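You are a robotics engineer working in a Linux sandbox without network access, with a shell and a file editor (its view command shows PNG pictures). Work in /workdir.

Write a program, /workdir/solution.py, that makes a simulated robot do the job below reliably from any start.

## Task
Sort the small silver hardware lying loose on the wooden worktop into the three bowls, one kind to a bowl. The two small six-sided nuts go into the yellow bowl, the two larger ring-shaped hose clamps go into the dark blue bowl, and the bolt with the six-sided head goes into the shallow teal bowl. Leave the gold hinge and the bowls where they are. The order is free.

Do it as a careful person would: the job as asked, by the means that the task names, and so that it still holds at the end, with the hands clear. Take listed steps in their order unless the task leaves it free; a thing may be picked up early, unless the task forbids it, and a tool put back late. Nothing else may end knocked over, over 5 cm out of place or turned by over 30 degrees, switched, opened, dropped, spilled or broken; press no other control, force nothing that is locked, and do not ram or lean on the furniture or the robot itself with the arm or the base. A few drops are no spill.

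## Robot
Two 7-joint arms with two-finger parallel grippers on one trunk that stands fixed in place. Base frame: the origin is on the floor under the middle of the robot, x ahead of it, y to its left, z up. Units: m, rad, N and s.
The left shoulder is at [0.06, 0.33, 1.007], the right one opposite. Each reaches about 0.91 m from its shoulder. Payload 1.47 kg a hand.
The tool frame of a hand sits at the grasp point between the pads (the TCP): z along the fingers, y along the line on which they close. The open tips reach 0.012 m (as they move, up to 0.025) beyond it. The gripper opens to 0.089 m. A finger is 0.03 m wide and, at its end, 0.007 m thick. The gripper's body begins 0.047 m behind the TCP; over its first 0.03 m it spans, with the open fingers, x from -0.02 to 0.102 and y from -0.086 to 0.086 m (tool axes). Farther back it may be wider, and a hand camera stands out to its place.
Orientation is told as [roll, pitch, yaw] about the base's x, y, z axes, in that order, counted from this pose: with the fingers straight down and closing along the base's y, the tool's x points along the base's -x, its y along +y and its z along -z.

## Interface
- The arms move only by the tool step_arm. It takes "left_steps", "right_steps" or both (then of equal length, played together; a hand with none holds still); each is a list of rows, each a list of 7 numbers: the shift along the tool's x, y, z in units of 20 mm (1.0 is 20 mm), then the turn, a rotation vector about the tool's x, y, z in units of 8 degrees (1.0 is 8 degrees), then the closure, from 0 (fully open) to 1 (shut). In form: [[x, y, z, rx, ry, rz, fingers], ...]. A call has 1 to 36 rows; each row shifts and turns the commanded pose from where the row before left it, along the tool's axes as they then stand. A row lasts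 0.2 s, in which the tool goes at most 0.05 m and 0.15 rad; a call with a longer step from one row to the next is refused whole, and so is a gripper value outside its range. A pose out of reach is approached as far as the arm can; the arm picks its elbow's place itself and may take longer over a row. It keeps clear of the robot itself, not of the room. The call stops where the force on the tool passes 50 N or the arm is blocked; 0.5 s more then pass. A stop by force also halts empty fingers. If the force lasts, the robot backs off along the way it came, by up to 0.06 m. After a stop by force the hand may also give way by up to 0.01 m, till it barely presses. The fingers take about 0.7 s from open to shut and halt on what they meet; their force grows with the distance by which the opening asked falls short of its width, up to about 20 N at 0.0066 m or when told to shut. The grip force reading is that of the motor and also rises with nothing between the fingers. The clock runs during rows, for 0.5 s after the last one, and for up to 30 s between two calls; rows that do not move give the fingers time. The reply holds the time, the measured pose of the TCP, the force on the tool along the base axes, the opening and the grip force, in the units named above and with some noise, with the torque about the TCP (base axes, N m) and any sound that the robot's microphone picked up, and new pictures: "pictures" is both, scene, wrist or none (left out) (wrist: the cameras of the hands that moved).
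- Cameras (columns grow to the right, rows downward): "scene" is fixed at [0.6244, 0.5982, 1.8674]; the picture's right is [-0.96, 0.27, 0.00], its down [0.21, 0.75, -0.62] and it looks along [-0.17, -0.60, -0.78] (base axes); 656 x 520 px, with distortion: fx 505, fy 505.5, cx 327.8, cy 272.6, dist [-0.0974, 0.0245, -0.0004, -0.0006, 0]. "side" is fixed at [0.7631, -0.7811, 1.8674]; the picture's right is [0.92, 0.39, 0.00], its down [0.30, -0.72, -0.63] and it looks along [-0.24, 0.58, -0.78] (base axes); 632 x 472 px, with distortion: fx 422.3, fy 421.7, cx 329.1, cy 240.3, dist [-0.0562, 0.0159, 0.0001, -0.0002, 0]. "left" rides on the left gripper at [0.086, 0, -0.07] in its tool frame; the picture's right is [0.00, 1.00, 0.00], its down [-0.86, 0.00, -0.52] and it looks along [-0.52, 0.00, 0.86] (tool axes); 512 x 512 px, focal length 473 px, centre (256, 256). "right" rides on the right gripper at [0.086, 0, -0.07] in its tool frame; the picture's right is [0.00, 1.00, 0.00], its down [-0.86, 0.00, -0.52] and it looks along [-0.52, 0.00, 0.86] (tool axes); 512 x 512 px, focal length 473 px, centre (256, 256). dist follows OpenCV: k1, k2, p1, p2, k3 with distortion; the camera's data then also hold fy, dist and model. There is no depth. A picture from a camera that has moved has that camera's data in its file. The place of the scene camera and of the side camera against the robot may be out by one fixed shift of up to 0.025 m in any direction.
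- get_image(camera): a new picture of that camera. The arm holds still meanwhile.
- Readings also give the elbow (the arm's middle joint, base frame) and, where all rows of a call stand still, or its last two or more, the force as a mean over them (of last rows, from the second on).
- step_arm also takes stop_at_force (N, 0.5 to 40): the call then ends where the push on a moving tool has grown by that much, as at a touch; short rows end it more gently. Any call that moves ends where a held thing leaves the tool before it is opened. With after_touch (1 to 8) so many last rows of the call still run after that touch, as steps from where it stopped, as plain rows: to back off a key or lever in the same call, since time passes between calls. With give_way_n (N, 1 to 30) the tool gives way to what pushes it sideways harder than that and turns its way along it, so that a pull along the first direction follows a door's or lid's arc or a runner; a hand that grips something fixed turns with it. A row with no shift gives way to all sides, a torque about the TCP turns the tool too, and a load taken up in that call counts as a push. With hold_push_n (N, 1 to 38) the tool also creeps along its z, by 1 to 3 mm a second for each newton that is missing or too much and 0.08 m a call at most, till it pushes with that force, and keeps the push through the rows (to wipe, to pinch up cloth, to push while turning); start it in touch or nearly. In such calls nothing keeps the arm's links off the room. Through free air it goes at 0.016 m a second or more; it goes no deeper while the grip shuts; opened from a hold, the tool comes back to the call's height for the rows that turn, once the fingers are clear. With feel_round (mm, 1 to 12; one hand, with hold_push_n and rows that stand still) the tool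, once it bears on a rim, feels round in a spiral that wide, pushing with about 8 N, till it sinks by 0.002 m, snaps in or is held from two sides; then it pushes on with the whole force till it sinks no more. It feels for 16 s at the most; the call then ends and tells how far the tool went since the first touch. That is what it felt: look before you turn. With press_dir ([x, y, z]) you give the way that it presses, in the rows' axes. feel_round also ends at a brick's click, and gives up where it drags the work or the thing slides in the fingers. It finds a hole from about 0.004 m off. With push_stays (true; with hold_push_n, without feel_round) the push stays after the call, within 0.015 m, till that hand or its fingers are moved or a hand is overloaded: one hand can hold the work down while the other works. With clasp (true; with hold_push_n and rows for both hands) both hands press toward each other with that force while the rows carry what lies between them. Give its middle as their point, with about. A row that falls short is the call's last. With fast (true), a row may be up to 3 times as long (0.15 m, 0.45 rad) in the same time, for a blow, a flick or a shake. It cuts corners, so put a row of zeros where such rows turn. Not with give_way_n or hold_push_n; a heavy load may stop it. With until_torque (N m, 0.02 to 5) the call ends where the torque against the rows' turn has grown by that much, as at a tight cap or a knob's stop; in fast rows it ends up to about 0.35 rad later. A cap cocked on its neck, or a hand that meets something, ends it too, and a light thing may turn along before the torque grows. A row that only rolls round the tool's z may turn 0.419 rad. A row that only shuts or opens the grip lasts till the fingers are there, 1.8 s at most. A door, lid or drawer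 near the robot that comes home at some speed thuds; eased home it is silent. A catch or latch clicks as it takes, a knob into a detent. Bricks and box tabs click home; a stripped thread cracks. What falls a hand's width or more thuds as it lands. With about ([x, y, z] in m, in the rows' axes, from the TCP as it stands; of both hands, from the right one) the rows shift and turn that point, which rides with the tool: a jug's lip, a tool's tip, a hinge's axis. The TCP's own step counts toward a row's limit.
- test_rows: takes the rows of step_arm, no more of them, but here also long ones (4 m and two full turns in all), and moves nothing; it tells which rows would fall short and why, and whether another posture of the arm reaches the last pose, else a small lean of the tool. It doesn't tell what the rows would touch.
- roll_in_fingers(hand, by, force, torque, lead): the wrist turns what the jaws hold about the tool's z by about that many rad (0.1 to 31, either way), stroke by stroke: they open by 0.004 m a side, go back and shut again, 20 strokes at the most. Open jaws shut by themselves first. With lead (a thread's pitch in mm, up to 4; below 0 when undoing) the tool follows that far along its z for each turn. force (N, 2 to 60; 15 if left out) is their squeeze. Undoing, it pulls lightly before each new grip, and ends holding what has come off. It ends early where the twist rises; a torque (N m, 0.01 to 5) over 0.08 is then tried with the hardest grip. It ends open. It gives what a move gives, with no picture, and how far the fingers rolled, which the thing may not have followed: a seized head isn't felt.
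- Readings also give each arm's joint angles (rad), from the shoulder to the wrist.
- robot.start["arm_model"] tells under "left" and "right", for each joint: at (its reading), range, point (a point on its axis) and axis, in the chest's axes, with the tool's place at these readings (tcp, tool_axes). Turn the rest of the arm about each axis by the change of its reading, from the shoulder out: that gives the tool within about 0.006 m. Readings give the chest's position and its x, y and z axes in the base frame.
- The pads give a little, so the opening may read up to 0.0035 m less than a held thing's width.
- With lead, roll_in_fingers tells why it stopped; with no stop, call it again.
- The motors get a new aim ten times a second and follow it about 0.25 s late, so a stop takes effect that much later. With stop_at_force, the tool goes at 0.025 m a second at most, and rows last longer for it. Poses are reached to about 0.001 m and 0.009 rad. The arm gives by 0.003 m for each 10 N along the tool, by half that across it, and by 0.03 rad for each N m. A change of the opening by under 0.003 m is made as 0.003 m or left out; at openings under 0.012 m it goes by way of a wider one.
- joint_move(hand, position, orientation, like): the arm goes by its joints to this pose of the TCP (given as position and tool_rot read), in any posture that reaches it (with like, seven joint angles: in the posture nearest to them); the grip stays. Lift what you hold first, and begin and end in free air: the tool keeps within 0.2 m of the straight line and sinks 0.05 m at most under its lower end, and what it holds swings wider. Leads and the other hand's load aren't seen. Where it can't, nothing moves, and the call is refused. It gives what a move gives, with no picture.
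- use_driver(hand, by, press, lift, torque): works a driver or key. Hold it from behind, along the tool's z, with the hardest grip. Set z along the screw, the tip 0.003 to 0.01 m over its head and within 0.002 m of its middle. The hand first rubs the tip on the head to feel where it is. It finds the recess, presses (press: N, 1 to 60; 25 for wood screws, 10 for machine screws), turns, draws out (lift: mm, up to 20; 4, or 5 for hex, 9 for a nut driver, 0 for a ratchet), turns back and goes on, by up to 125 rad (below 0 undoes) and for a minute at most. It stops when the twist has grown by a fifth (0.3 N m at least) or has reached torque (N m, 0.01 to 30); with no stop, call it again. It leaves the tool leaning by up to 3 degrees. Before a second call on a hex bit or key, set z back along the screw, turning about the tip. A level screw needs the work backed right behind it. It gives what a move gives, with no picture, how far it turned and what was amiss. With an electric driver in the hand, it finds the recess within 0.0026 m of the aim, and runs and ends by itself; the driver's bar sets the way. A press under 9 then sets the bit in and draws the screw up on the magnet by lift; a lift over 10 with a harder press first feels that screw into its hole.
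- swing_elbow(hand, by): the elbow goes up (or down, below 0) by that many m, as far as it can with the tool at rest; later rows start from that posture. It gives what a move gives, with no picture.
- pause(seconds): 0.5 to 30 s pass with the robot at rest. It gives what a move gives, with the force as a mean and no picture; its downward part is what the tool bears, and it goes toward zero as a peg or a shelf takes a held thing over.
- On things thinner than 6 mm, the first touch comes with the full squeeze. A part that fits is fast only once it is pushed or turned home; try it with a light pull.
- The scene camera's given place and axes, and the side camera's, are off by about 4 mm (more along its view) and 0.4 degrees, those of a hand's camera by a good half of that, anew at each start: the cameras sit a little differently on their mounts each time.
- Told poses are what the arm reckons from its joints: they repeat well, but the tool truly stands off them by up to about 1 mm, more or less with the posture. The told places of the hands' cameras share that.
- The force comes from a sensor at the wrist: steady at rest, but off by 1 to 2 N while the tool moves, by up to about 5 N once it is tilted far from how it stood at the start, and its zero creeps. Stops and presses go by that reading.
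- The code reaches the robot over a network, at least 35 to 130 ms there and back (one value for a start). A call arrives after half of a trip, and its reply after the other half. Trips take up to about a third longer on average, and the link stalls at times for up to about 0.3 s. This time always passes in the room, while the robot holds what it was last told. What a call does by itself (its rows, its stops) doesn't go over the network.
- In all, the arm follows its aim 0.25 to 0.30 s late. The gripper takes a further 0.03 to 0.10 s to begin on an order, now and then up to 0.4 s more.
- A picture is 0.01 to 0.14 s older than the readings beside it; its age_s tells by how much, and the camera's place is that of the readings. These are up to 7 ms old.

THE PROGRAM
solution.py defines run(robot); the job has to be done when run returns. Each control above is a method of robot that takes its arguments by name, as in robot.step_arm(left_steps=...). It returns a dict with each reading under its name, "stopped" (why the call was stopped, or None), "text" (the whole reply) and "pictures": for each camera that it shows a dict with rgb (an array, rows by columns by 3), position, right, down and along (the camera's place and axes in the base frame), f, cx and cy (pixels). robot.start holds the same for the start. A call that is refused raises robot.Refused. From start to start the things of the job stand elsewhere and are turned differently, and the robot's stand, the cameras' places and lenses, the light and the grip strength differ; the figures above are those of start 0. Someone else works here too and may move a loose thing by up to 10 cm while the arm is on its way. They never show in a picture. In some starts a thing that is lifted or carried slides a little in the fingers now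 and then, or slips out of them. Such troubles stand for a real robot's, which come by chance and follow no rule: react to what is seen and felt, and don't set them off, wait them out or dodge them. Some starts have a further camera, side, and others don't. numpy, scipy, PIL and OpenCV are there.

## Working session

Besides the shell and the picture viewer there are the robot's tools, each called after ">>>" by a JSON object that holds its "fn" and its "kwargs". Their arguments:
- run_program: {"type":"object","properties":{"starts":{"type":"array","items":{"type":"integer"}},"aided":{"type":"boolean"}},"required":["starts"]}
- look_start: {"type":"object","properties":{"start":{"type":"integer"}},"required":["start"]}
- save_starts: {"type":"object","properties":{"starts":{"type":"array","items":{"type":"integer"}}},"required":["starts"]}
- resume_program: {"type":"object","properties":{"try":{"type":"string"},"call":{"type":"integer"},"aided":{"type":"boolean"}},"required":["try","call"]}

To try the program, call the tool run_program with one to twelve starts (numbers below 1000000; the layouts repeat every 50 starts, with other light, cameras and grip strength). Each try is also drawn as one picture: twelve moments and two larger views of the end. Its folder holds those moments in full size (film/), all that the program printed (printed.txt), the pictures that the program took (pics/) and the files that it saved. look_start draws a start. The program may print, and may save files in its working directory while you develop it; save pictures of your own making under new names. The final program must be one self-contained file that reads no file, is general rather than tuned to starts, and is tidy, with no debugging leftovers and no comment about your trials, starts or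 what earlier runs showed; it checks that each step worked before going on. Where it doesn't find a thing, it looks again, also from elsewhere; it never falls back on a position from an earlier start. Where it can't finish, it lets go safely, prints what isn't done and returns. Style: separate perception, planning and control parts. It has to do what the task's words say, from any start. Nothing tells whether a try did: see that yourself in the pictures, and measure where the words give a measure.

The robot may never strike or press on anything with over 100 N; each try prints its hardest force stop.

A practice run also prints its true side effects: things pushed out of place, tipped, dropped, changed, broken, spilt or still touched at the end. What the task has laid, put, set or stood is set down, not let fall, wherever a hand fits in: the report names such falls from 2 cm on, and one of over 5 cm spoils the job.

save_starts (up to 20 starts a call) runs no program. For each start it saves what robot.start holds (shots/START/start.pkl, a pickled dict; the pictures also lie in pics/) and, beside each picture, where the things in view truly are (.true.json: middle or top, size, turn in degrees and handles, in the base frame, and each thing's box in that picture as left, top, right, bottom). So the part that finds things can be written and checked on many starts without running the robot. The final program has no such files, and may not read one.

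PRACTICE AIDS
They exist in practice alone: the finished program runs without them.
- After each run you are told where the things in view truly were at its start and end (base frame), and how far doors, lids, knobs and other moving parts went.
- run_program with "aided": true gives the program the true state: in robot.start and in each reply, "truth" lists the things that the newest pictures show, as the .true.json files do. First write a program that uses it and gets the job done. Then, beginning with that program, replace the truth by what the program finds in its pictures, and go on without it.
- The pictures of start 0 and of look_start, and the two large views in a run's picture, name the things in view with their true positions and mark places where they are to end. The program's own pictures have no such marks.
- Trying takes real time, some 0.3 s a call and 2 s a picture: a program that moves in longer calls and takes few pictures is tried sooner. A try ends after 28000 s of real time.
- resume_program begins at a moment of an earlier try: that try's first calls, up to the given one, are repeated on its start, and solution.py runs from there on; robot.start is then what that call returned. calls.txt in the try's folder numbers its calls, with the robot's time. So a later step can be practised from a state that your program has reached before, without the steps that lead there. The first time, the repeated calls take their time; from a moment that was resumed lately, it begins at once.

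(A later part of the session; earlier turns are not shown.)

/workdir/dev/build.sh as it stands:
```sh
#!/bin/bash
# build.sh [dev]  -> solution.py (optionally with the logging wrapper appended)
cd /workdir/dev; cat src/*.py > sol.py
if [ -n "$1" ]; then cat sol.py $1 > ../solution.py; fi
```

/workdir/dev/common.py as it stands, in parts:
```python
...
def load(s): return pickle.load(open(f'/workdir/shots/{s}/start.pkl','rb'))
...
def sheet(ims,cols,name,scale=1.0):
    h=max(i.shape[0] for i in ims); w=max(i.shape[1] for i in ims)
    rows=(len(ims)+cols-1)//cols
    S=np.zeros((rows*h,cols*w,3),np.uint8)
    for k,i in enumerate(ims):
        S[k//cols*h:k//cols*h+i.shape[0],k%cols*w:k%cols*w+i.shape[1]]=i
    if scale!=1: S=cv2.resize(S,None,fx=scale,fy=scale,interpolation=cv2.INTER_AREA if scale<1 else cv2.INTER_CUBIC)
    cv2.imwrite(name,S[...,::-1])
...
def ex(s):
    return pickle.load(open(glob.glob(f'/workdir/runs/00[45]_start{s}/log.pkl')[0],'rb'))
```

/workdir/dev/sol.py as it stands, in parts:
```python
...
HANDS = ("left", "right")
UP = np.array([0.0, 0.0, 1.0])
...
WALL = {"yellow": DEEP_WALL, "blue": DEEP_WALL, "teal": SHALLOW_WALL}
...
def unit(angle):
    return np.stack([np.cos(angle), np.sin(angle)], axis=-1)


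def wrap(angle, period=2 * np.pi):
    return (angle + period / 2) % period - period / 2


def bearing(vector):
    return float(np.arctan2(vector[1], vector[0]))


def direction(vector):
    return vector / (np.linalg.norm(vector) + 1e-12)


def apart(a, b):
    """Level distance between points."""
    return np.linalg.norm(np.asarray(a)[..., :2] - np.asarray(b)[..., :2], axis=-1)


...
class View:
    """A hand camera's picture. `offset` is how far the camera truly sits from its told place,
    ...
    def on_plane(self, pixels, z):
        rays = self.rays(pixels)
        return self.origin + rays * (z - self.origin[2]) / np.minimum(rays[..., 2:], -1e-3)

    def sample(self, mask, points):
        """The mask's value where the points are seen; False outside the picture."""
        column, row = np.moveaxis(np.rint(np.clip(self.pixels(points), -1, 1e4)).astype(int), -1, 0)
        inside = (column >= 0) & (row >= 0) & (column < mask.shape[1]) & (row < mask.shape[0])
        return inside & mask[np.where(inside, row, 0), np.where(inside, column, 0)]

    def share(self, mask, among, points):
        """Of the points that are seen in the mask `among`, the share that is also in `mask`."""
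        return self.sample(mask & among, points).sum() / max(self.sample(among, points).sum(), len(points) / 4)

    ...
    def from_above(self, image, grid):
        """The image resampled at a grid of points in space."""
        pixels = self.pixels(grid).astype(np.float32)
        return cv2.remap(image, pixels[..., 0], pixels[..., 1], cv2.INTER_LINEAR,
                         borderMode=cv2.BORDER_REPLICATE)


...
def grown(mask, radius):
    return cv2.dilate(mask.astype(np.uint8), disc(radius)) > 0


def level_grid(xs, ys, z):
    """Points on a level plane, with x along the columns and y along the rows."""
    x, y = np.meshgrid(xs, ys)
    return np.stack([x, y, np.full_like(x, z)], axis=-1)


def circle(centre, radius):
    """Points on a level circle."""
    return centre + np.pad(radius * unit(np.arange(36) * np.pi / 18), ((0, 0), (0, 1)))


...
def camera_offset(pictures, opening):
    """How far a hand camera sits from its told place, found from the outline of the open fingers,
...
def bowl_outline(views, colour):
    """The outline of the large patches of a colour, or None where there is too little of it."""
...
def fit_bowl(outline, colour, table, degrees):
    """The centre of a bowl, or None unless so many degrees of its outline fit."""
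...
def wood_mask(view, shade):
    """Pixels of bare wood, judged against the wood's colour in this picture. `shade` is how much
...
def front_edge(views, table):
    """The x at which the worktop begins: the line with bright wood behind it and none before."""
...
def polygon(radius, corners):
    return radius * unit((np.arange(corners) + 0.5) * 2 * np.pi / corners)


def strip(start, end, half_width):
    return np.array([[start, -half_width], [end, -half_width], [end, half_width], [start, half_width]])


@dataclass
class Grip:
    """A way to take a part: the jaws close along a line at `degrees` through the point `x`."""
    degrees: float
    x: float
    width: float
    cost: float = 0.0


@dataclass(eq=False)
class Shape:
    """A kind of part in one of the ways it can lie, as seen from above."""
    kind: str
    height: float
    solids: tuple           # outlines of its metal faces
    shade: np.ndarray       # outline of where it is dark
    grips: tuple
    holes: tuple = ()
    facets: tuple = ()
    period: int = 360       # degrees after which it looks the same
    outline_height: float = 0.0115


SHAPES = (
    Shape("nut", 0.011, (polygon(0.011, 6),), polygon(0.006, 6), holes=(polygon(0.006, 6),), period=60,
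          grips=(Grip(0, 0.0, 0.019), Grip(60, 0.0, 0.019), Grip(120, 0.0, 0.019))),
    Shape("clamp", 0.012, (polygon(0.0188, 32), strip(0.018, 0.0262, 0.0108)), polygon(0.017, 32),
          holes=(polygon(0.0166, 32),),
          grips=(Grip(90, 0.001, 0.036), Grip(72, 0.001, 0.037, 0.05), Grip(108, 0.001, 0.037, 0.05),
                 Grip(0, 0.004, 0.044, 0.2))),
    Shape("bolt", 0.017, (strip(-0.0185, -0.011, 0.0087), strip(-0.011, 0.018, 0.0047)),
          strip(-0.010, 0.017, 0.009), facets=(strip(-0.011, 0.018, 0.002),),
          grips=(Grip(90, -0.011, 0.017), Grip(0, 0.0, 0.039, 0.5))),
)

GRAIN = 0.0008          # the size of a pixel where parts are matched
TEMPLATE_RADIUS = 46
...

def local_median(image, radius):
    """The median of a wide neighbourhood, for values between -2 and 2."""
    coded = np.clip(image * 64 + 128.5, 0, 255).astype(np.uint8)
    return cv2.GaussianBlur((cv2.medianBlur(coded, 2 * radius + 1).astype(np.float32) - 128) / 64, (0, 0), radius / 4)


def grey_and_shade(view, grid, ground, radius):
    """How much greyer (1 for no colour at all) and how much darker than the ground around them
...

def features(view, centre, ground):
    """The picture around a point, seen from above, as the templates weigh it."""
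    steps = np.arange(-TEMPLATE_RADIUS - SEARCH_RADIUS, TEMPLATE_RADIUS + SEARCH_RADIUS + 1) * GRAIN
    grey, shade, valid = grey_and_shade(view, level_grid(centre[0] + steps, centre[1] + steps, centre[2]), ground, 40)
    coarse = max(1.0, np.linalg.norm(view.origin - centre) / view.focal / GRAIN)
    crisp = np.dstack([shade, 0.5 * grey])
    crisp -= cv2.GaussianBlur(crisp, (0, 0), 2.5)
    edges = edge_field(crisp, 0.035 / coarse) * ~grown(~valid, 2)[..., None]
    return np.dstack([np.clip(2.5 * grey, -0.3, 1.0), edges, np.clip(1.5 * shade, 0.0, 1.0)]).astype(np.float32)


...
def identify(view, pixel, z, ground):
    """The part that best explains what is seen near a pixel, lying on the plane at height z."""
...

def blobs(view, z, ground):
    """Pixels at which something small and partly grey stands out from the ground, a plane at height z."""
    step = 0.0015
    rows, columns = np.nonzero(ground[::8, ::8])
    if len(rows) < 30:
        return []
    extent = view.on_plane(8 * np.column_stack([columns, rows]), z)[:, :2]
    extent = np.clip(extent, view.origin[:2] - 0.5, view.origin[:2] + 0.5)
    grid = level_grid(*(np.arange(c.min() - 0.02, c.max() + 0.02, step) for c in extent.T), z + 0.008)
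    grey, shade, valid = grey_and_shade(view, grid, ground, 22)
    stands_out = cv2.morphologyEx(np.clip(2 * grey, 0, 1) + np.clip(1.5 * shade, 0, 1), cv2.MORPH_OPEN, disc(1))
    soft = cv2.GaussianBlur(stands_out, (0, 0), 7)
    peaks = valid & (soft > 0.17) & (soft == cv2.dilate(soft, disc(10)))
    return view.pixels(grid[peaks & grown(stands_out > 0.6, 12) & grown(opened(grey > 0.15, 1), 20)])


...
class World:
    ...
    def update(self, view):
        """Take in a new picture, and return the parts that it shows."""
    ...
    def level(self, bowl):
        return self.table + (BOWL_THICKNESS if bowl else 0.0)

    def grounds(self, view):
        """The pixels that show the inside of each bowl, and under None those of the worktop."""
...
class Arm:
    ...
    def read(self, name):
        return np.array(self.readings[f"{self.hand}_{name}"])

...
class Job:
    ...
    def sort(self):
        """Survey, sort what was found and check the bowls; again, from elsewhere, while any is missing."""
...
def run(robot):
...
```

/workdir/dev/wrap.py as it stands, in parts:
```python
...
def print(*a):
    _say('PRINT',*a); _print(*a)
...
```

View /workdir/dev/b.png

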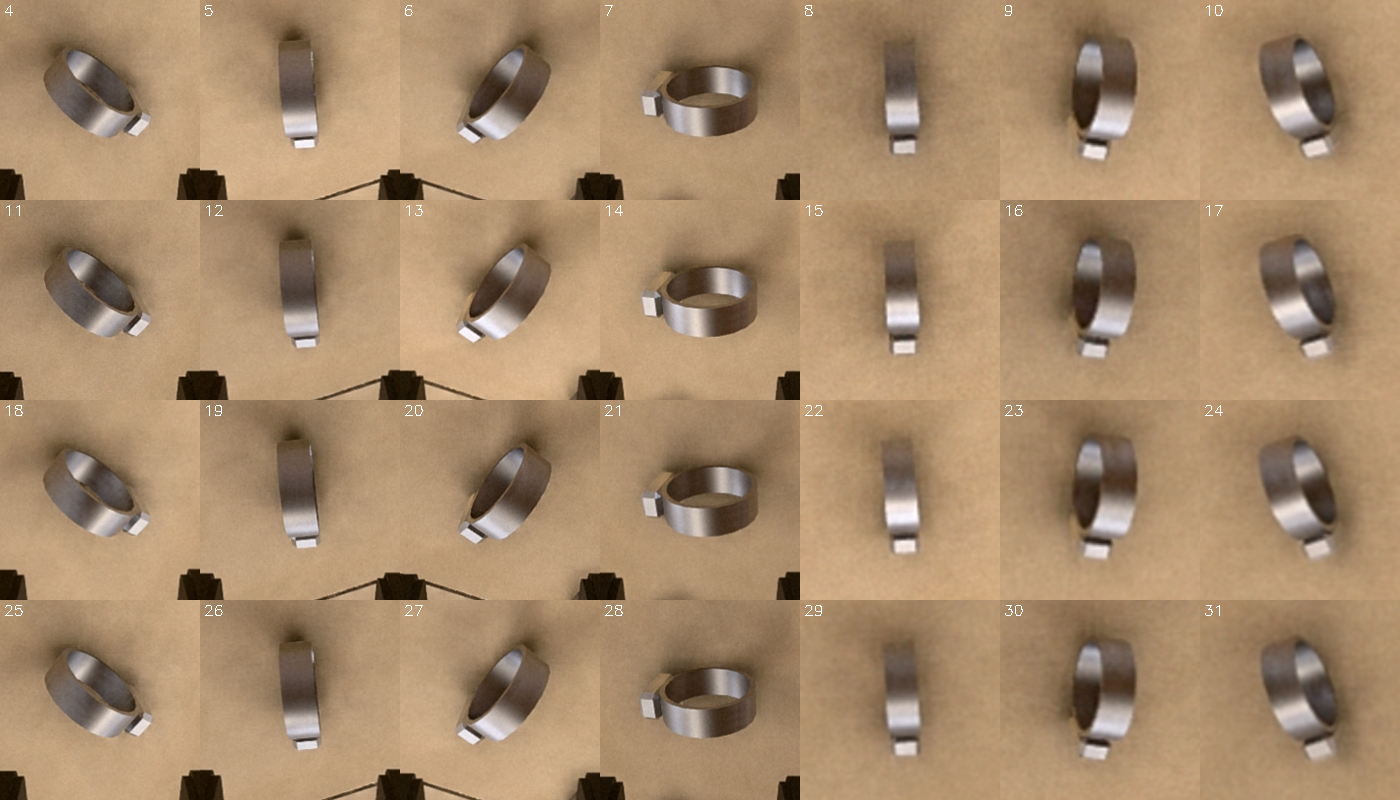

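View /workdir/dev/a.png

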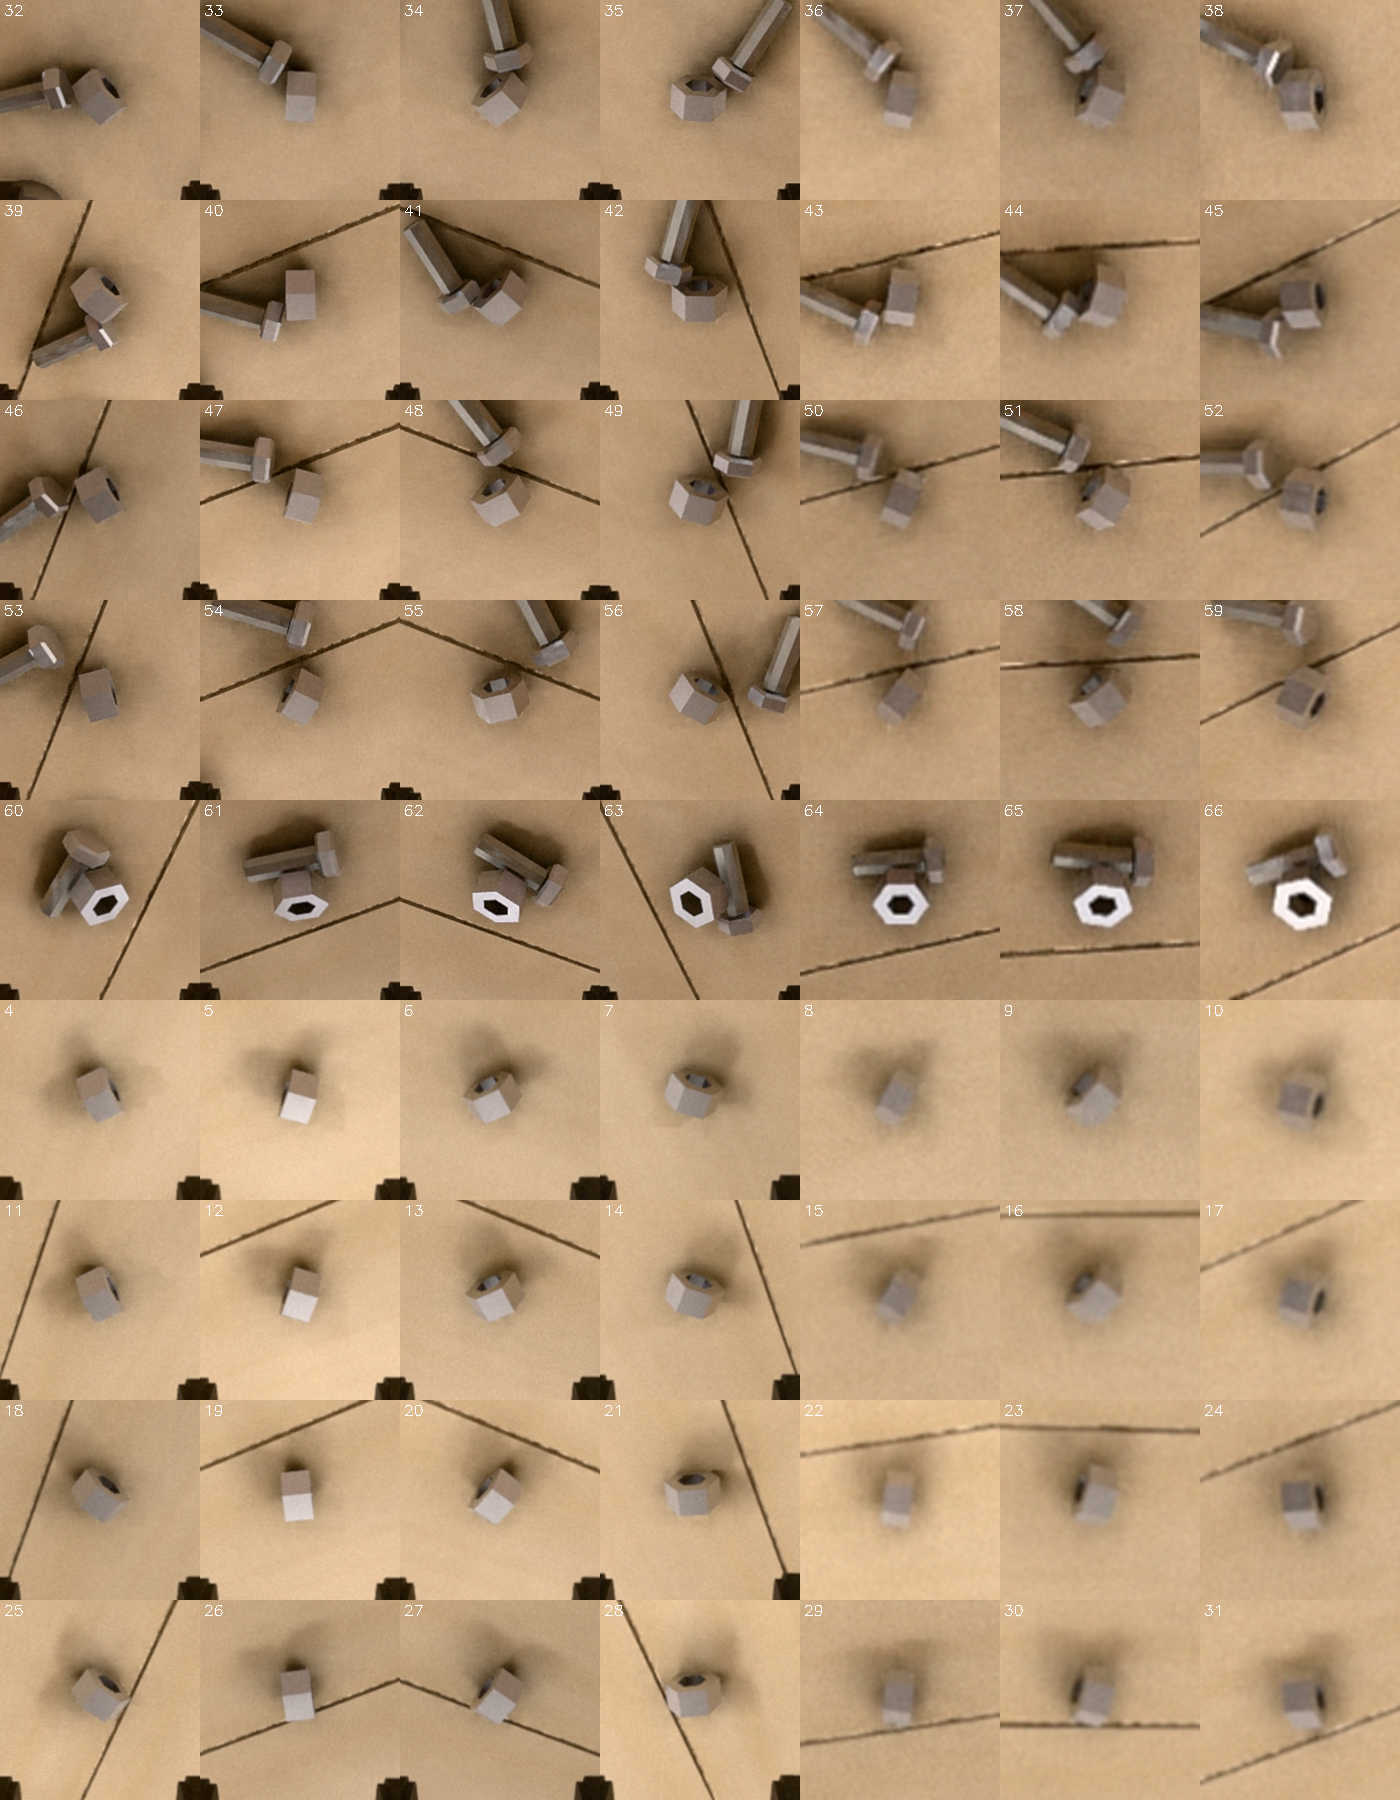

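```bash
cd /workdir/dev; cat t4.py; cat t5.py; free -g; python - <<'E'
from common import *
L=ex(3); print(type(L), len(L)); 
print([ (e.get('tag'),e.get('cam')) for e in L][:60] if isinstance(L,list) else L.keys()); print(L[0].keys())
E
```

```text
from t3 import *
import multiprocessing as mp
cv2.setNumThreads(1)
def one(s):
    D,V=views(s); S=[v for t,v in V if t=='survey']; z=.94
    O={c:bowl_outline(S,c) for c in WALL}; B={c:fit_bowl(O[c],c,z) for c in O}; f=front_edge(S,z)
    TP=true_parts(D['things']); R=[]; t0=time.time(); C=find_clutter(S,z,f,B); C=C[C[:,2]<z+.01]
    for i,(tag,v) in enumerate(V):
        ok=v.open&~grown(np.any([v.silhouette(wall_points(c,at,z)) for c,at in B.items()],axis=0),4)
        ok&=v.on_plane(np.dstack(np.meshgrid(np.arange(512),np.arange(512))),z)[...,0]>f+.004
        px=blobs(v,z,ok); bl=v.on_plane(px,z+.008)
        for k,c,y in TP:
            ring=np.column_stack([c+.02*unit(np.arange(12)*.52),np.full(12,.95)])
            if v.sample(ok,ring).all():
                R.append(dict(s=s,i=i,tag=tag,what='prop',kind=k,d=min([apart(b,c) for b in bl]+[1])))
        wood=wood_mask(v,1.0)
        for p,b in zip(px,bl):
            ring=np.column_stack([b[:2]+.035*unit(np.arange(36)*.1745),np.full(36,z)])
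            w=v.sample(wood&ok,ring).sum()/max(12,v.sample(ok,ring).sum())
            if w<.7: continue
            k,c,y=min(TP,key=lambda t:apart(t[1],b)); true=apart(c,b)<.035
            ring=np.column_stack([c+.02*unit(np.arange(12)*.52),np.full(12,.95)])
            M=[match(v,sh,p,z,ok) for sh in SHAPES]
            st=np.arange(-56,57)*GRAIN
            R.append(dict(s=s,i=i,tag=tag,what='match',kind=k if true else None,full=bool(v.sample(ok,ring).all()),c=c,y=y,b=b,w=w,cl=apart(C,b).min(),M=[(m.shape.kind,m.at,m.yaw,m.score,m.terms) for m in M],im=v.from_above(v.rgb,level_grid(b[0]+st,b[1]+st,.95))))
    return R,time.time()-t0
if __name__=='__main__':
    out=mp.Pool(2).map(one,range(20)); print([round(t) for _,t in out])
    pickle.dump(sum([r for r,_ in out],[]),open('R.pkl','wb'))
from t3 import *
R=pickle.load(open('R.pkl','rb'))
pc=lambda a:np.round(np.percentile(a,[0,5,50,95,100]),3)
for tag in ('survey','near','close'):
    for k in COUNT:
        d=[r['d'] for r in R if r['what']=='prop' and r['tag']==tag and r['kind']==k]
        Q=[r for r in R if r['what']=='match' and r['tag']==tag and r['kind']==k and r['full']]
        own=[[m for m in r['M'] if m[0]==k][0] for r in Q]; oth=[max(m[3] for m in r['M'] if m[0]!=k) for r in Q]
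        per=np.pi/3 if k=='nut' else 2*np.pi
        print(tag,k,len(d),'prop',pc(d)[2:],'own',pc([m[3] for m in own]),'margin',pc([m[3]-o for m,o in zip(own,oth)])[:3],'pos',pc([apart(m[1],r['c'])*1000 for m,r in zip(own,Q)])[2:].round(1),'yaw',pc([abs(np.degrees(wrap(m[2]-r['y'],per))) for m,r in zip(own,Q)])[2:].round(), 'terms',np.round(np.percentile([m[4] for m in own],5,axis=0),2),np.round(np.median([m[4] for m in own],0),2))
    Q=[r for r in R if r['what']=='match' and r['tag']==tag and r['kind'] is None]
    print(tag,'false',len(Q),pc([max(m[3] for m in r['M']) for r in Q]))
def lab(r):
    im=cv2.resize(r['im'],None,fx=1.4,fy=1.4); m=max(r['M'],key=lambda m:m[3])
    for j,t in enumerate((f"{r['s']} {r['tag']} {r['kind']}",f"{m[0]} {m[3]:.2f}",' '.join(f'{x:.2f}' for x in m[4]))): cv2.putText(im,t,(2,(11,138,152)[j]),0,.4,(255,255,255),1)
    return im
Q=[r for r in R if r['what']=='match']
F=sorted([r for r in Q if r['kind'] is None],key=lambda r:-max(m[3] for m in r['M']))[:20]
own=lambda r:[m for m in r['M'] if m[0]==r['kind']][0][3]
T=[r for r in Q if r['kind'] and r['full']]
sheet([lab(r) for r in F+sorted(T,key=own)[:20]+sorted(T,key=lambda r:own(r)-max(m[3] for m in r['M'] if m[0]!=r['kind']))[:20]],10,'a.png')
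               total        used        free      shared  buff/cache   available
Mem:               3           0           3           0           0           3
Swap:              0           0           0
<class 'dict'> 2
dict_keys(['log', 'things'])Traceback (most recent call last):
  File "<stdin>", line 3, in <module>
KeyError: 0
```

```bash
cd /workdir/dev; cat t3.py; python - <<'E'
from common import *
D=ex(3); L=D['log']; print(len(L)); print(L[0].keys() if isinstance(L[0],dict) else [type(x) for x in L[0]]); print(D['things'][:2])
E
```

```text
from common import *
from sol import *
import sol,time,sys
KIND={'hex nut':'nut','hose clamp':'clamp','hex bolt':'bolt'}
def true_parts(things):
    out=[]
    for t in things:
        if t['name'] in KIND:
            c=np.array(t['centre'][:2]); y=np.radians(t['yaw'])
            if t['name']=='hose clamp': c=c-.0045*unit(y)
            out.append((KIND[t['name']],c,y))
    return out
def views(s):
    D=ex(s); S=[e for e in D['log'] if e['tag']=='survey']
    off={h:camera_offset([e['pic'] for e in S if e['cam']==h],S[0]['state'][h+'_width']) for h in HANDS}
    return D,[(e['tag'],View(e['pic'],off[e['cam']],e['state'][e['cam']+'_width'])) for e in D['log']]
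if __name__=='__main__':
    ims=[]
    for s in (7,12,14,17):
        D,V=views(s)
        for k,c,y in true_parts(D['things'])[:5]:
            sh=[x for x in SHAPES if x.kind==k][0]
            for tag in ('survey','close'):
                vs=[v for t,v in V if t==tag and v.sample(v.open,np.array([*c,.95]))]
                v=min(vs,key=lambda v:np.linalg.norm(v.pixels([*c,.95])-256))
                F=features(v,c,.94+sh.outline_height,0)
                st=np.arange(-56,57)*GRAIN
                im=v.from_above(v.rgb,level_grid(c[0]+st,c[1]+st,.94+sh.outline_height))
                T=template(sh,int(np.degrees(y)))
                g=lambda a:np.dstack([np.clip(a*255,0,255).astype(np.uint8)]*3)
                e=g(np.hypot(F[...,1],F[...,2])); e[np.hypot(T[...,1],T[...,2])>.6*np.hypot(T[...,1],T[...,2]).max(),1:]//=3
                ims+=[im,g(F[...,0]),e,g(F[...,3])]
    sheet(ims,16,'a.png')
22
dict_keys(['tag', 'cam', 'pic', 'truth', 'state'])
[{'name': 'hex nut', 'centre': [0.649, 0.337, 0.945], 'size': [0.019, 0.022, 0.011], 'yaw': -18.0, 'tilt': 0, 'foot_top_z': [0.94, 0.951]}, {'name': 'dog bowl', 'centre': [0.472, 0.113, 0.975], 'size': [0.2, 0.195, 0.07], 'yaw': 168.0, 'tilt': 0, 'foot_top_z': [0.94, 1.01]}]
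```

```bash
cd /workdir/dev; rm -f R.pkl; cp sol.py old_sol.py; cat > mkset.py <<'E'
# dataset of proposal patches, aligned with the view direction
from common import *
from old_sol import *
import sys,ast,multiprocessing as mp
cv2.setNumThreads(1)
KIND={'hex nut':'nut','hose clamp':'clamp','hex bolt':'bolt'}
def source(run):
    D=pickle.load(open(f'/workdir/runs/{run}/log.pkl','rb'))
    if isinstance(D,dict): L=[dict(e,truth=D['things'],n=i) for i,e in enumerate(D['log'])]
    else: L=[e for e in D if e['n']>=0]
    if run.startswith('009'):
        off={'right':camera_offset([e['pic'] for e in L if e['state']['right_width']>.088],.0888)}; W=World(.94,.38,{},None)
    else:
        S=[e for e in L if 'survey' in e['tag']]
        off={h:camera_offset([e['pic'] for e in S if e['cam']==h],.0888) for h in HANDS}
        V=[View(e['pic'],off[e['cam']],.0888) for e in S]
        W=World(.94,front_edge(V,.94),{c:fit_bowl(bowl_outline(V,c),c,.94,100) for c in WALL},None)
    return L,off,W
def one(run):
    L,off,W=source(run); R=[]
    for e in L:
        TP=[t for t in e['truth'] if t['name'] in KIND]
        held=e['tag'].endswith(('put','set_down')) and e['state'][e['cam']+'_width']<.05
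        v=View(e['pic'],off[e['cam']],e['state'][e['cam']+'_width'],held); wood=wood_mask(v,1.0)
        for bowl,ground in W.grounds(v).items():
            z=W.level(bowl)
            for px in blobs(v,z,ground):
                place=v.on_plane(px,z+.008)
                ok=apart(place,W.bowls[bowl])<WALL[bowl][1][0] if bowl else v.share(wood,ground,circle(place,.04))>.65
                if not ok or apart(place,v.origin)>1.3*(v.origin[2]-z): continue
                old=identify(v,px,z,ground)
                t=min(TP,key=lambda t:apart(t['centre'],place)); t=t if apart(t['centre'],place)<.035 and t['centre'][2]<.965 else None
                c=v.on_plane(px,z+.0115); az=bearing(c-v.origin); st=np.arange(-80,81)*GRAIN
                g=level_grid(st,st,0); g=c+g@Rotation.from_euler('z',az).as_matrix().T
                R.append(dict(run=run,n=e['n'],tag=e['tag'],bowl=bowl,c=c,az=az,origin=v.origin,focal=v.focal,z=z,t=t,old=(old.shape.kind,float(old.score),old.at,old.yaw),
                    full=bool(t and v.sample(ground,circle(np.array(t['centre']),.02)).all()),rgb=v.from_above(v.rgb,g),valid=np.packbits(v.sample(ground,g)),log=v.from_above(v.log,g).astype(np.float16)))
    pickle.dump(R,open(f'/workdir/dev/set/{run}.pkl','wb')); return len(R)
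if __name__=='__main__':
    os.makedirs('set',exist_ok=True)
    runs=[os.path.basename(p) for a in sys.argv[1:] for p in sorted(glob.glob(f'/workdir/runs/{a}'))]
    print(mp.Pool(2).map(one,runs,1))
E
time python mkset.py '00[4579]_*'; du -sh set; df -h /workdir | tail -1
```

```text
[90, 107, 101, 108, 99, 98, 89, 92, 109, 101, 87, 112, 101, 101, 82, 86, 81, 98, 89, 106, 230, 217, 191, 205, 166, 79]
684M	set
/dev/vda        252G  3.6G   78G   5% /
real	1m28.345s
user	2m50.362s
sys	0m3.965s
```

```bash
cd /workdir/dev; cp src/20_parts.py old_20_parts.py; python - <<'E'
p='src/20_parts.py'; s=open(p).read()
a=s.index('def strip('); b=s.index('def local_median')
new='''def strip(start, end, half_width):
    return np.array([[start, -half_width], [end, -half_width], [end, half_width], [start, half_width]])


def prism(outline, low, high, bore=0.0):
    """The four-cornered faces of an upright prism; `bore` is the size of its hole against its outline."""
    hole = outline + (1.0 - bore) * (outline.mean(axis=0) - outline)
    rings = [np.column_stack([ring, np.full(len(ring), z)])
             for ring, z in ((outline, low), (outline, high), (hole, high), (hole, low))]
    return np.vstack([np.stack([a, np.roll(a, -1, axis=0), np.roll(b, -1, axis=0), b], axis=1)
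                      for a, b in zip(rings, rings[1:] + rings[:1])])


def rested(faces, axes="x", degrees=0):
    """Faces turned about the given axes and set on the ground."""
    faces = faces @ Rotation.from_euler(axes, degrees, degrees=True).as_matrix().T
    return faces - faces[..., 2].min() * UP


@dataclass
class Grip:
    """A way to take a part: the jaws close along a line at `degrees` through the point `x`."""
    degrees: float
    x: float
    width: float
    cost: float = 0.0


@dataclass(eq=False)
class Shape:
    """A kind of part in one of the ways it can rest."""
    kind: str
    faces: np.ndarray
    period: int             # degrees after which it looks the same
    grips: tuple
    upright: bool = False   # a way to rest that takes a fall to come about

    @property
    def height(self):
        return self.faces[..., 2].max()


NUT = prism(polygon(0.011, 6), -0.0055, 0.0055, bore=0.55)
CLAMP = np.vstack([prism(polygon(0.0188, 32), -0.006, 0.006, bore=0.88),
                   prism(strip(0.0185, 0.0262, 0.0108), -0.0045, 0.0045)])
BOLT = np.vstack([prism(polygon(0.0092, 6), -0.0185, -0.011), prism(polygon(0.005, 8), -0.011, 0.018)])
SHAPES = (
    Shape("nut", rested(NUT), 60, (Grip(0, 0.0, 0.019), Grip(60, 0.0, 0.019), Grip(120, 0.0, 0.019))),
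    Shape("clamp", rested(CLAMP), 360, (Grip(90, 0.001, 0.036), Grip(0, 0.004, 0.044, 0.2))),
    Shape("bolt", rested(BOLT, "zy", (90, 90)), 360, (Grip(90, -0.011, 0.017), Grip(0, 0.0, 0.039, 0.5))),
    Shape("nut", rested(NUT, "zx", (90, 90)), 180, (Grip(90, 0.0, 0.011), Grip(0, 0.0, 0.021, 0.4)), upright=True),
    Shape("clamp", rested(CLAMP, "x", 90), 360, (Grip(90, 0.002, 0.012), Grip(0, 0.004, 0.044, 0.5)), upright=True),
    Shape("bolt", rested(BOLT), 60, (Grip(0, 0.0, 0.016), Grip(60, 0.0, 0.016), Grip(120, 0.0, 0.016)), upright=True),
)

PLANE = 0.0115          # height over the ground of the plane in which parts are matched
GRAIN = 0.0008          # the size of a pixel there
TEMPLATE_RADIUS = 48
SEARCH_RADIUS = 23
PATCH = 2 * (TEMPLATE_RADIUS + SEARCH_RADIUS + 1)
WEIGHTS = np.array([0.3, 0.6, 0.6, 0.25], np.float32)
PAR = dict(side=0.3, mask=0.3, power=1.0, floor=0.25, grow=2)


def edge_field(image, floor):
    """Per pixel, the direction of the edge there as a doubled angle, so that its sign does not
    count; the vector's length tends to 1 for edges steeper than `floor`."""
    dy, dx = np.gradient(image, axis=(0, 1))
    along, across = (dx * dx - dy * dy).sum(axis=2), (2 * dx * dy).sum(axis=2)
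    return np.dstack([along, across]) / ((dx * dx + dy * dy).sum(axis=2) + floor ** 2)[..., None]


def render(shape, degrees, slant):
    """A turned part as a camera sees it whose line of sight runs `slant` along x for each unit
    down. Per pixel of the plane: the normal of the face that shows there, and 1 for any face."""
    size, fine = 2 * TEMPLATE_RADIUS + 1, 3
    eye = 0.25 * np.array([-slant, 0.0, 1.0]) + PLANE * UP
    sights = rested(shape.faces, "z", degrees) - eye
    normals = np.cross(sights[:, 2] - sights[:, 0], sights[:, 3] - sights[:, 1])
    places = eye[:2] + sights[..., :2] * (PLANE - eye[2]) / sights[..., 2:]
    pixels = np.rint(places * fine / GRAIN + (size * fine - 1) / 2).astype(np.int32)
    facing = np.flatnonzero((normals * sights[:, 0]).sum(axis=1) < -1e-12)
    canvas = np.zeros((size * fine, size * fine, 4), np.float32)
    for face in facing[np.argsort(-np.linalg.norm(sights[facing].mean(axis=1), axis=1))]:
        cv2.fillConvexPoly(canvas, pixels[face], [*direction(normals[face]), 1.0])
    return cv2.resize(canvas, (size, size), interpolation=cv2.INTER_AREA)


def spectrum(image):
    return fft.rfft2(np.moveaxis(image, -1, 0), (PATCH, PATCH))


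@dataclass
class Template:
    """Weights for the features (grey, edge, edge, shade) of a part as it is seen."""
    waves: np.ndarray   # all of them, as a spectrum
    grey: np.ndarray
    band: np.ndarray    # around the part, where there is nothing but ground


@lru_cache(maxsize=500)
def template(shape, degrees, slant):
    """Faces that look up are grey; steep ones mirror the ground and the part's shadow."""
    def mean_of(mask):
        return mask / mask.sum()

    drawn = render(shape, degrees, slant)
    bright = np.clip(drawn[..., 2], 0.0, 1.0) ** PAR['power']
    whole = ndimage.binary_fill_holes(drawn[..., 3] > 0.5)
    band = grown(whole, 12) & ~grown(whole, 6)
    grey = mean_of(bright) - mean_of(grown(whole, 6) & ~grown(whole, 1))
    shade = mean_of(grown(whole, PAR['grow']) * (1.0 - bright)) - mean_of(band)
    edges = edge_field(cv2.GaussianBlur(drawn * np.float32([PAR['side'], PAR['side'], 1.0, PAR['mask']]), (0, 0), 0.6), PAR['floor'])
    weights = np.dstack([grey, edges / np.linalg.norm(edges, axis=2).sum(), shade]).astype(np.float32)
    return Template(np.conj(spectrum(weights * WEIGHTS)), grey.astype(np.float32), band)


'''
s=s[:a]+new+s[b:]
a=s.index('def features('); b=s.index('def blobs(')
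new='''def features(view, centre, turn, ground):
    """The picture around a point, seen from above in turned axes, as the templates weigh it."""
    steps = np.arange(-TEMPLATE_RADIUS - SEARCH_RADIUS, TEMPLATE_RADIUS + SEARCH_RADIUS + 1) * GRAIN
    grey, shade, valid = grey_and_shade(view, centre + turned(level_grid(steps, steps, 0.0), turn), ground, 40)
    coarse = max(1.0, np.linalg.norm(view.origin - centre) / view.focal / GRAIN)
    crisp = np.dstack([shade, 0.5 * grey])
    crisp -= cv2.GaussianBlur(crisp, (0, 0), 2.5)
    edges = edge_field(crisp, 0.035 / coarse) * ~grown(~valid, 2)[..., None]
    return np.dstack([np.clip(2.5 * grey, -0.3, 1.0), edges, np.clip(1.5 * shade, 0.0, 1.0)]).astype(np.float32)


@dataclass(eq=False)
class Part:
    shape: Shape
    at: np.ndarray      # on the surface that it lies on
    yaw: float
    score: float
    bowl: str = None    # the bowl that it lies in

    def points(self):
        return self.at + turned(self.shape.faces[:, 0], self.yaw)


def match(seen, shape, slant):
    """The best fit of a shape to some features: its score, its shift and its turn."""
    waves, shifts = spectrum(seen), 2 * SEARCH_RADIUS + 1

    def fit(degrees):
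        scores = fft.irfft2((waves * template(shape, degrees % shape.period, slant).waves).sum(axis=0))
        _, score, _, cell = cv2.minMaxLoc(scores[:shifts, :shifts])
        return score, degrees % shape.period, cell

    rough = max(fit(degrees) for degrees in range(0, shape.period, 15))[1]
    score, degrees, (column, row) = max(fit(rough + step) for step in range(-6, 7, 3))
    best = template(shape, degrees, slant)
    grey = seen[row:row + len(best.band), column:column + len(best.band), 0]
    too_little_metal = max(0.25 - (grey * best.grey).sum(), 0.0)
    too_much_metal = max(cv2.GaussianBlur(grey, (0, 0), 2.5)[best.band].max(), 0.0)
    score -= 0.5 * too_little_metal + 0.3 * too_much_metal
    return score, np.array([column - SEARCH_RADIUS, row - SEARCH_RADIUS, -PLANE / GRAIN]) * GRAIN, np.radians(degrees)


def identify(view, pixel, z, ground, shapes):
    """The part that best explains what is seen near a pixel, resting on the plane at height z."""
    centre = view.on_plane(pixel, z + PLANE)
    turn, slant = bearing(centre - view.origin), apart(centre, view.origin) / (view.origin[2] - centre[2])
    seen, parts = features(view, centre, turn, ground), []
    for shape in shapes:
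        score, shift, yaw = match(seen, shape, 0.15 * round(slant / 0.15))
        parts.append(Part(shape, centre + turned(shift, turn), yaw + turn, score))
    return max(parts, key=lambda part: part.score)


'''
s=s[:a]+new+s[b:]
open(p,'w').write(s)
p='src/00_head.py'; s=open(p).read()
s=s.replace('''def apart(a, b):''','''def turned(points, angle):
    """Points turned about the z axis."""
    return points @ cv2.Rodrigues(angle * UP)[0].T


def apart(a, b):''')
s=s.replace('''    return vector / (np.linalg.norm(vector) + 1e-12)''','''    return vector / max(np.linalg.norm(vector), 1e-12)''')
open(p,'w').write(s)
E
./build.sh; cat > t9.py <<'E'
from common import *
from sol import *
import time
ims=[]
for sl in (0,.45,.9):
  for sh in SHAPES:
    for d in (0,45):
        D=render(sh,d,sl); ims.append((np.clip(D[...,:3]*[.5,.5,1]+D[...,3:]*[.5,.5,0],0,1)*255).astype(np.uint8))
sheet(ims,12,'a.png',1.4)
t=time.time(); [template(SHAPES[1],d,.3) for d in range(100)]; print(time.time()-t)
t=time.time(); [render(SHAPES[1],d,.3) for d in range(100)]; print(time.time()-t)
print([s.height for s in SHAPES])
E
python t9.py
```

```text
0.5541069507598877
0.1457371711730957
[np.float64(0.011), np.float64(0.012), np.float64(0.0184), np.float64(0.01905255888325766), np.float64(0.0374189457228746), np.float64(0.0365)]
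```

View /workdir/dev/a.png

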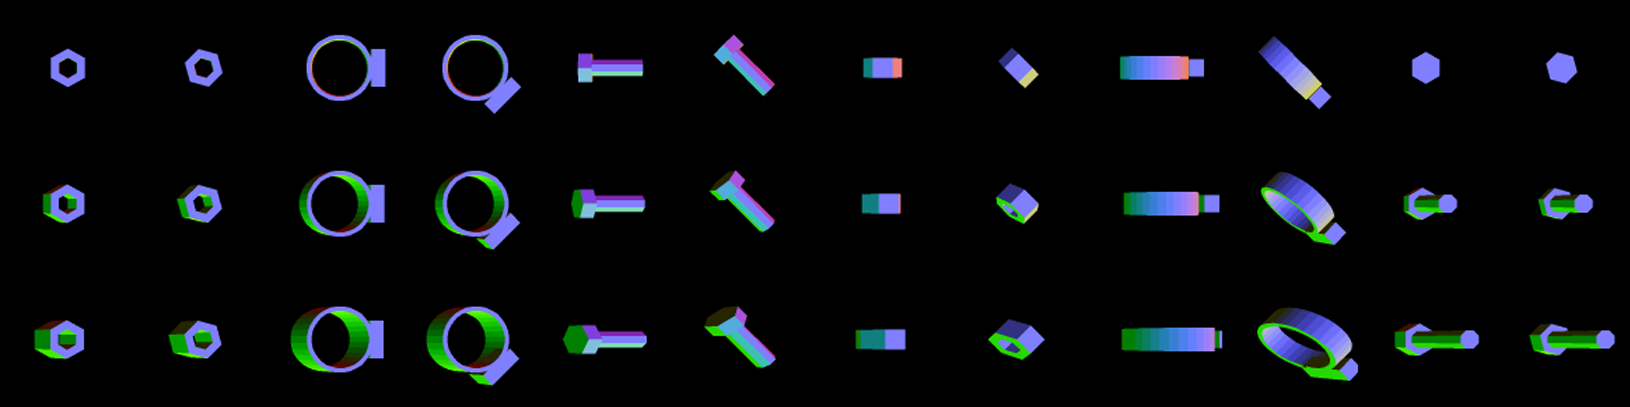

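```bash
cd /workdir/dev; cat > ev.py <<'E'
from common import *
import sol
from sol import *
import sys,multiprocessing as mp,time
cv2.setNumThreads(1)
KIND={'hex nut':0,'hose clamp':1,'hex bolt':2}
class Fake:
    def __init__(s,r): s.r=r; s.origin=r['origin']; s.focal=r['focal']; s.log=None
    def crop(s,a,g): k=(161-len(g))//2; return a[k:161-k,k:161-k]
    def sample(s,m,g): return s.crop(np.unpackbits(s.r['valid'])[:161*161].reshape(161,161)>0,g)
    def from_above(s,im,g): return s.crop(s.r['log'].astype(np.float32),g).copy()
def label(r):
    t=r['t']
    if not t: return -1
    k=KIND[t['name']]; h=t['centre'][2]-r['z']
    if k==0 and 10<t['tilt']<80: return -2
    return k+3*int(h>(0.008,0.012,0.014)[k])
def prep():
    R=[]; rng=np.random.default_rng(0)
    for f in sorted(glob.glob('set/*.pkl')):
        for r in pickle.load(open(f,'rb')):
            r['label']=label(r)
            if r['label']==-2 or (r['label']>=0 and not r['full']) or (r['label']==-1 and r['old'][1]<.12): continue
            if r['label']in(0,1,2) and r['old'][1]>.6 and rng.random()<.75: continue
            r['slant']=0.15*round(apart(r['c'],r['origin'])/(r['origin'][2]-r['c'][2])/.15)
            R.append(r)
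    R.sort(key=lambda r:r['slant']); pickle.dump(R,open('set.pkl','wb')); print(len(R))
def one(i):
    r=R[i]; seen=features(Fake(r),r['c'],r['az'],None); o=[]
    for sh in SHAPES:
        s,d,y=match(seen,sh,r['slant']); o.append((float(s),r['c']+turned(d,r['az']),y+r['az']))
    return o
def cls(r):
    d=np.linalg.norm(r['c']-r['origin']); return 'bowl' if r['bowl'] else 'far' if d>.27 else 'near'
def report(R,O):
    pc=lambda a,q=(0,5,50):np.round(np.percentile(a,q),2) if len(a) else '-'
    K=[s.kind for s in SHAPES]
    for c in ('far','near','bowl'):
        for l in range(len(SHAPES)):
            Q=[(r,o) for r,o in zip(R,O) if cls(r)==c and r['label']==l]
            if not Q: continue
            def tc(r): return np.array(r['t']['centre'][:2])-(.0045*unit(np.radians(r['t']['yaw'])) if l in(1,4) else 0)
            print(c,l,len(Q),'old',pc([r['old'][1] for r,o in Q]),'own',pc([o[l][0] for r,o in Q]),'vs other',pc([o[l][0]-max(x[0] for j,x in enumerate(o) if j!=l) for r,o in Q]),
              'pos',pc([1000*apart(o[l][1],tc(r)) for r,o in Q],(50,95,100)).round(1),'yaw',pc([abs(np.degrees(wrap(o[l][2]-np.radians(r['t']['yaw']),np.radians(SHAPES[l].period)))) for r,o in Q],(50,95,100)).round() if l!=3 else '')
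        Q=[(r,o) for r,o in zip(R,O) if cls(r)==c and r['label']==-1]
        print(c,'false',len(Q),'old',pc([r['old'][1] for r,o in Q],(95,100)),*[pc([o[l][0] for r,o in Q],(95,100)) for l in range(len(SHAPES))])
if __name__=='__main__':
    if sys.argv[1:]==['prep']: prep(); sys.exit()
    R=pickle.load(open('set.pkl','rb'))
    for a in sys.argv[1:] or ['{}']:
        base=dict(sol.PAR); sol.PAR.update(eval(a)); t=time.time()
        with mp.Pool(2) as p: O=p.map(one,range(len(R)),40)
        print('==',a,round(time.time()-t)); report(R,O); sol.PAR.update(base)
    pickle.dump(O,open('O.pkl','wb'))
E
python ev.py prep; python ev.py
```

```text
815
== {} 24
far 0 36 old [0.21 0.51 0.74] own [0.25 0.44 0.69] vs other [0.04 0.07 0.22] pos [1.7 3.2 3.5] yaw [1. 4. 5.]
far 1 66 old [0.35 0.45 0.58] own [0.28 0.37 0.52] vs other [-0.1   0.05  0.2 ] pos [1.9 3.6 5.4] yaw [1. 4. 7.]
far 2 68 old [0.22 0.33 0.53] own [0.16 0.26 0.53] vs other [-0.24  0.    0.3 ] pos [2.3 4.8 5.5] yaw [2. 5. 8.]
far 3 16 old [0.18 0.19 0.27] own [0.23 0.27 0.53] vs other [0.02 0.08 0.18] pos [2.1 3.4 3.5] yaw 
far 4 12 old [0.19 0.19 0.31] own [0.44 0.45 0.53] vs other [0.18 0.19 0.27] pos [1.3 2.8 3.1] yaw [1. 4. 5.]
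far false 316 old [0.29 0.39] [0.17 0.26] [0.16 0.34] [0.32 0.38] [0.25 0.38] [0.21 0.34] [0.18 0.28]
near 0 38 old [0.61 0.83 0.88] own [0.53 0.77 0.83] vs other [0.05 0.06 0.3 ] pos [ 1.1  2.2 28.6] yaw [1. 2. 2.]
near 1 43 old [0.34 0.49 0.78] own [0.3  0.42 0.73] vs other [-0.04  0.18  0.39] pos [1.2 2.1 2.8] yaw [1. 4. 4.]
near 2 49 old [0.18 0.3  0.5 ] own [0.19 0.22 0.53] vs other [-0.18 -0.07  0.29] pos [1.7 3.1 4.2] yaw [2. 5. 5.]
near 3 20 old [0.21 0.21 0.3 ] own [0.31 0.35 0.64] vs other [-0.03 -0.    0.3 ] pos [1.6 2.5 2.6] yaw 
near 4 16 old [0.1  0.1  0.34] own [0.31 0.33 0.52] vs other [-0.04 -0.03  0.24] pos [1.1 7.7 8.6] yaw [  3. 180. 180.]
near false 43 old [0.33 0.38] [0.14 0.26] [0.13 0.19] [0.33 0.39] [0.19 0.28] [0.17 0.2 ] [0.1  0.11]
bowl 0 8 old [0.57 0.62 0.75] own [0.59 0.62 0.7 ] vs other [0.29 0.29 0.4 ] pos [1.3 2.3 2.6] yaw [1. 2. 2.]
bowl 1 18 old [0.47 0.48 0.54] own [0.48 0.48 0.54] vs other [0.28 0.29 0.44] pos [1.  1.9 2.7] yaw [2. 3. 4.]
bowl 2 2 old [0.43 0.45 0.56] own [0.52 0.53 0.63] vs other [0.31 0.31 0.34] pos [2.3 2.7 2.7] yaw [4. 6. 6.]
bowl false 64 old [0.24 0.26] [0.22 0.25] [0.16 0.24] [0.21 0.23] [0.27 0.29] [0.22 0.27] [0.2  0.26]
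```

```bash
cd /workdir/dev; cat > v7.py <<'E'
from ev import *
R=pickle.load(open('set.pkl','rb')); O=pickle.load(open('O.pkl','rb'))
def lab(r,o):
    im=r['rgb'][24:-24,24:-24].copy(); j=int(np.argmax([x[0] for x in o])); l=r['label']
    im=cv2.resize(im,None,fx=1.4,fy=1.4)
    for y,t in ((11,f"{r['run'][2:].replace('start','')}:{r['n']} {cls(r)}"),(138,f"own{l} {o[l][0]:.2f}" if l>=0 else ''),(152,f"best{j} {o[j][0]:.2f}")): cv2.putText(im,t,(2,y),0,.42,(255,255,255),1)
    return im
Z=list(zip(R,O)); T=[z for z in Z if z[0]['label']>=0]
F=sorted([z for z in Z if z[0]['label']<0],key=lambda z:-max(x[0] for x in z[1]))[:20]
own=lambda z:z[1][z[0]['label']][0]
A=sorted(T,key=own)[:30]; B=sorted(T,key=lambda z:own(z)-max(x[0] for j,x in enumerate(z[1]) if j!=z[0]['label']))[:20]
sheet([lab(*z) for z in F+A+B],10,'a.png')
E
python v7.py
```

```text
(no output)
```

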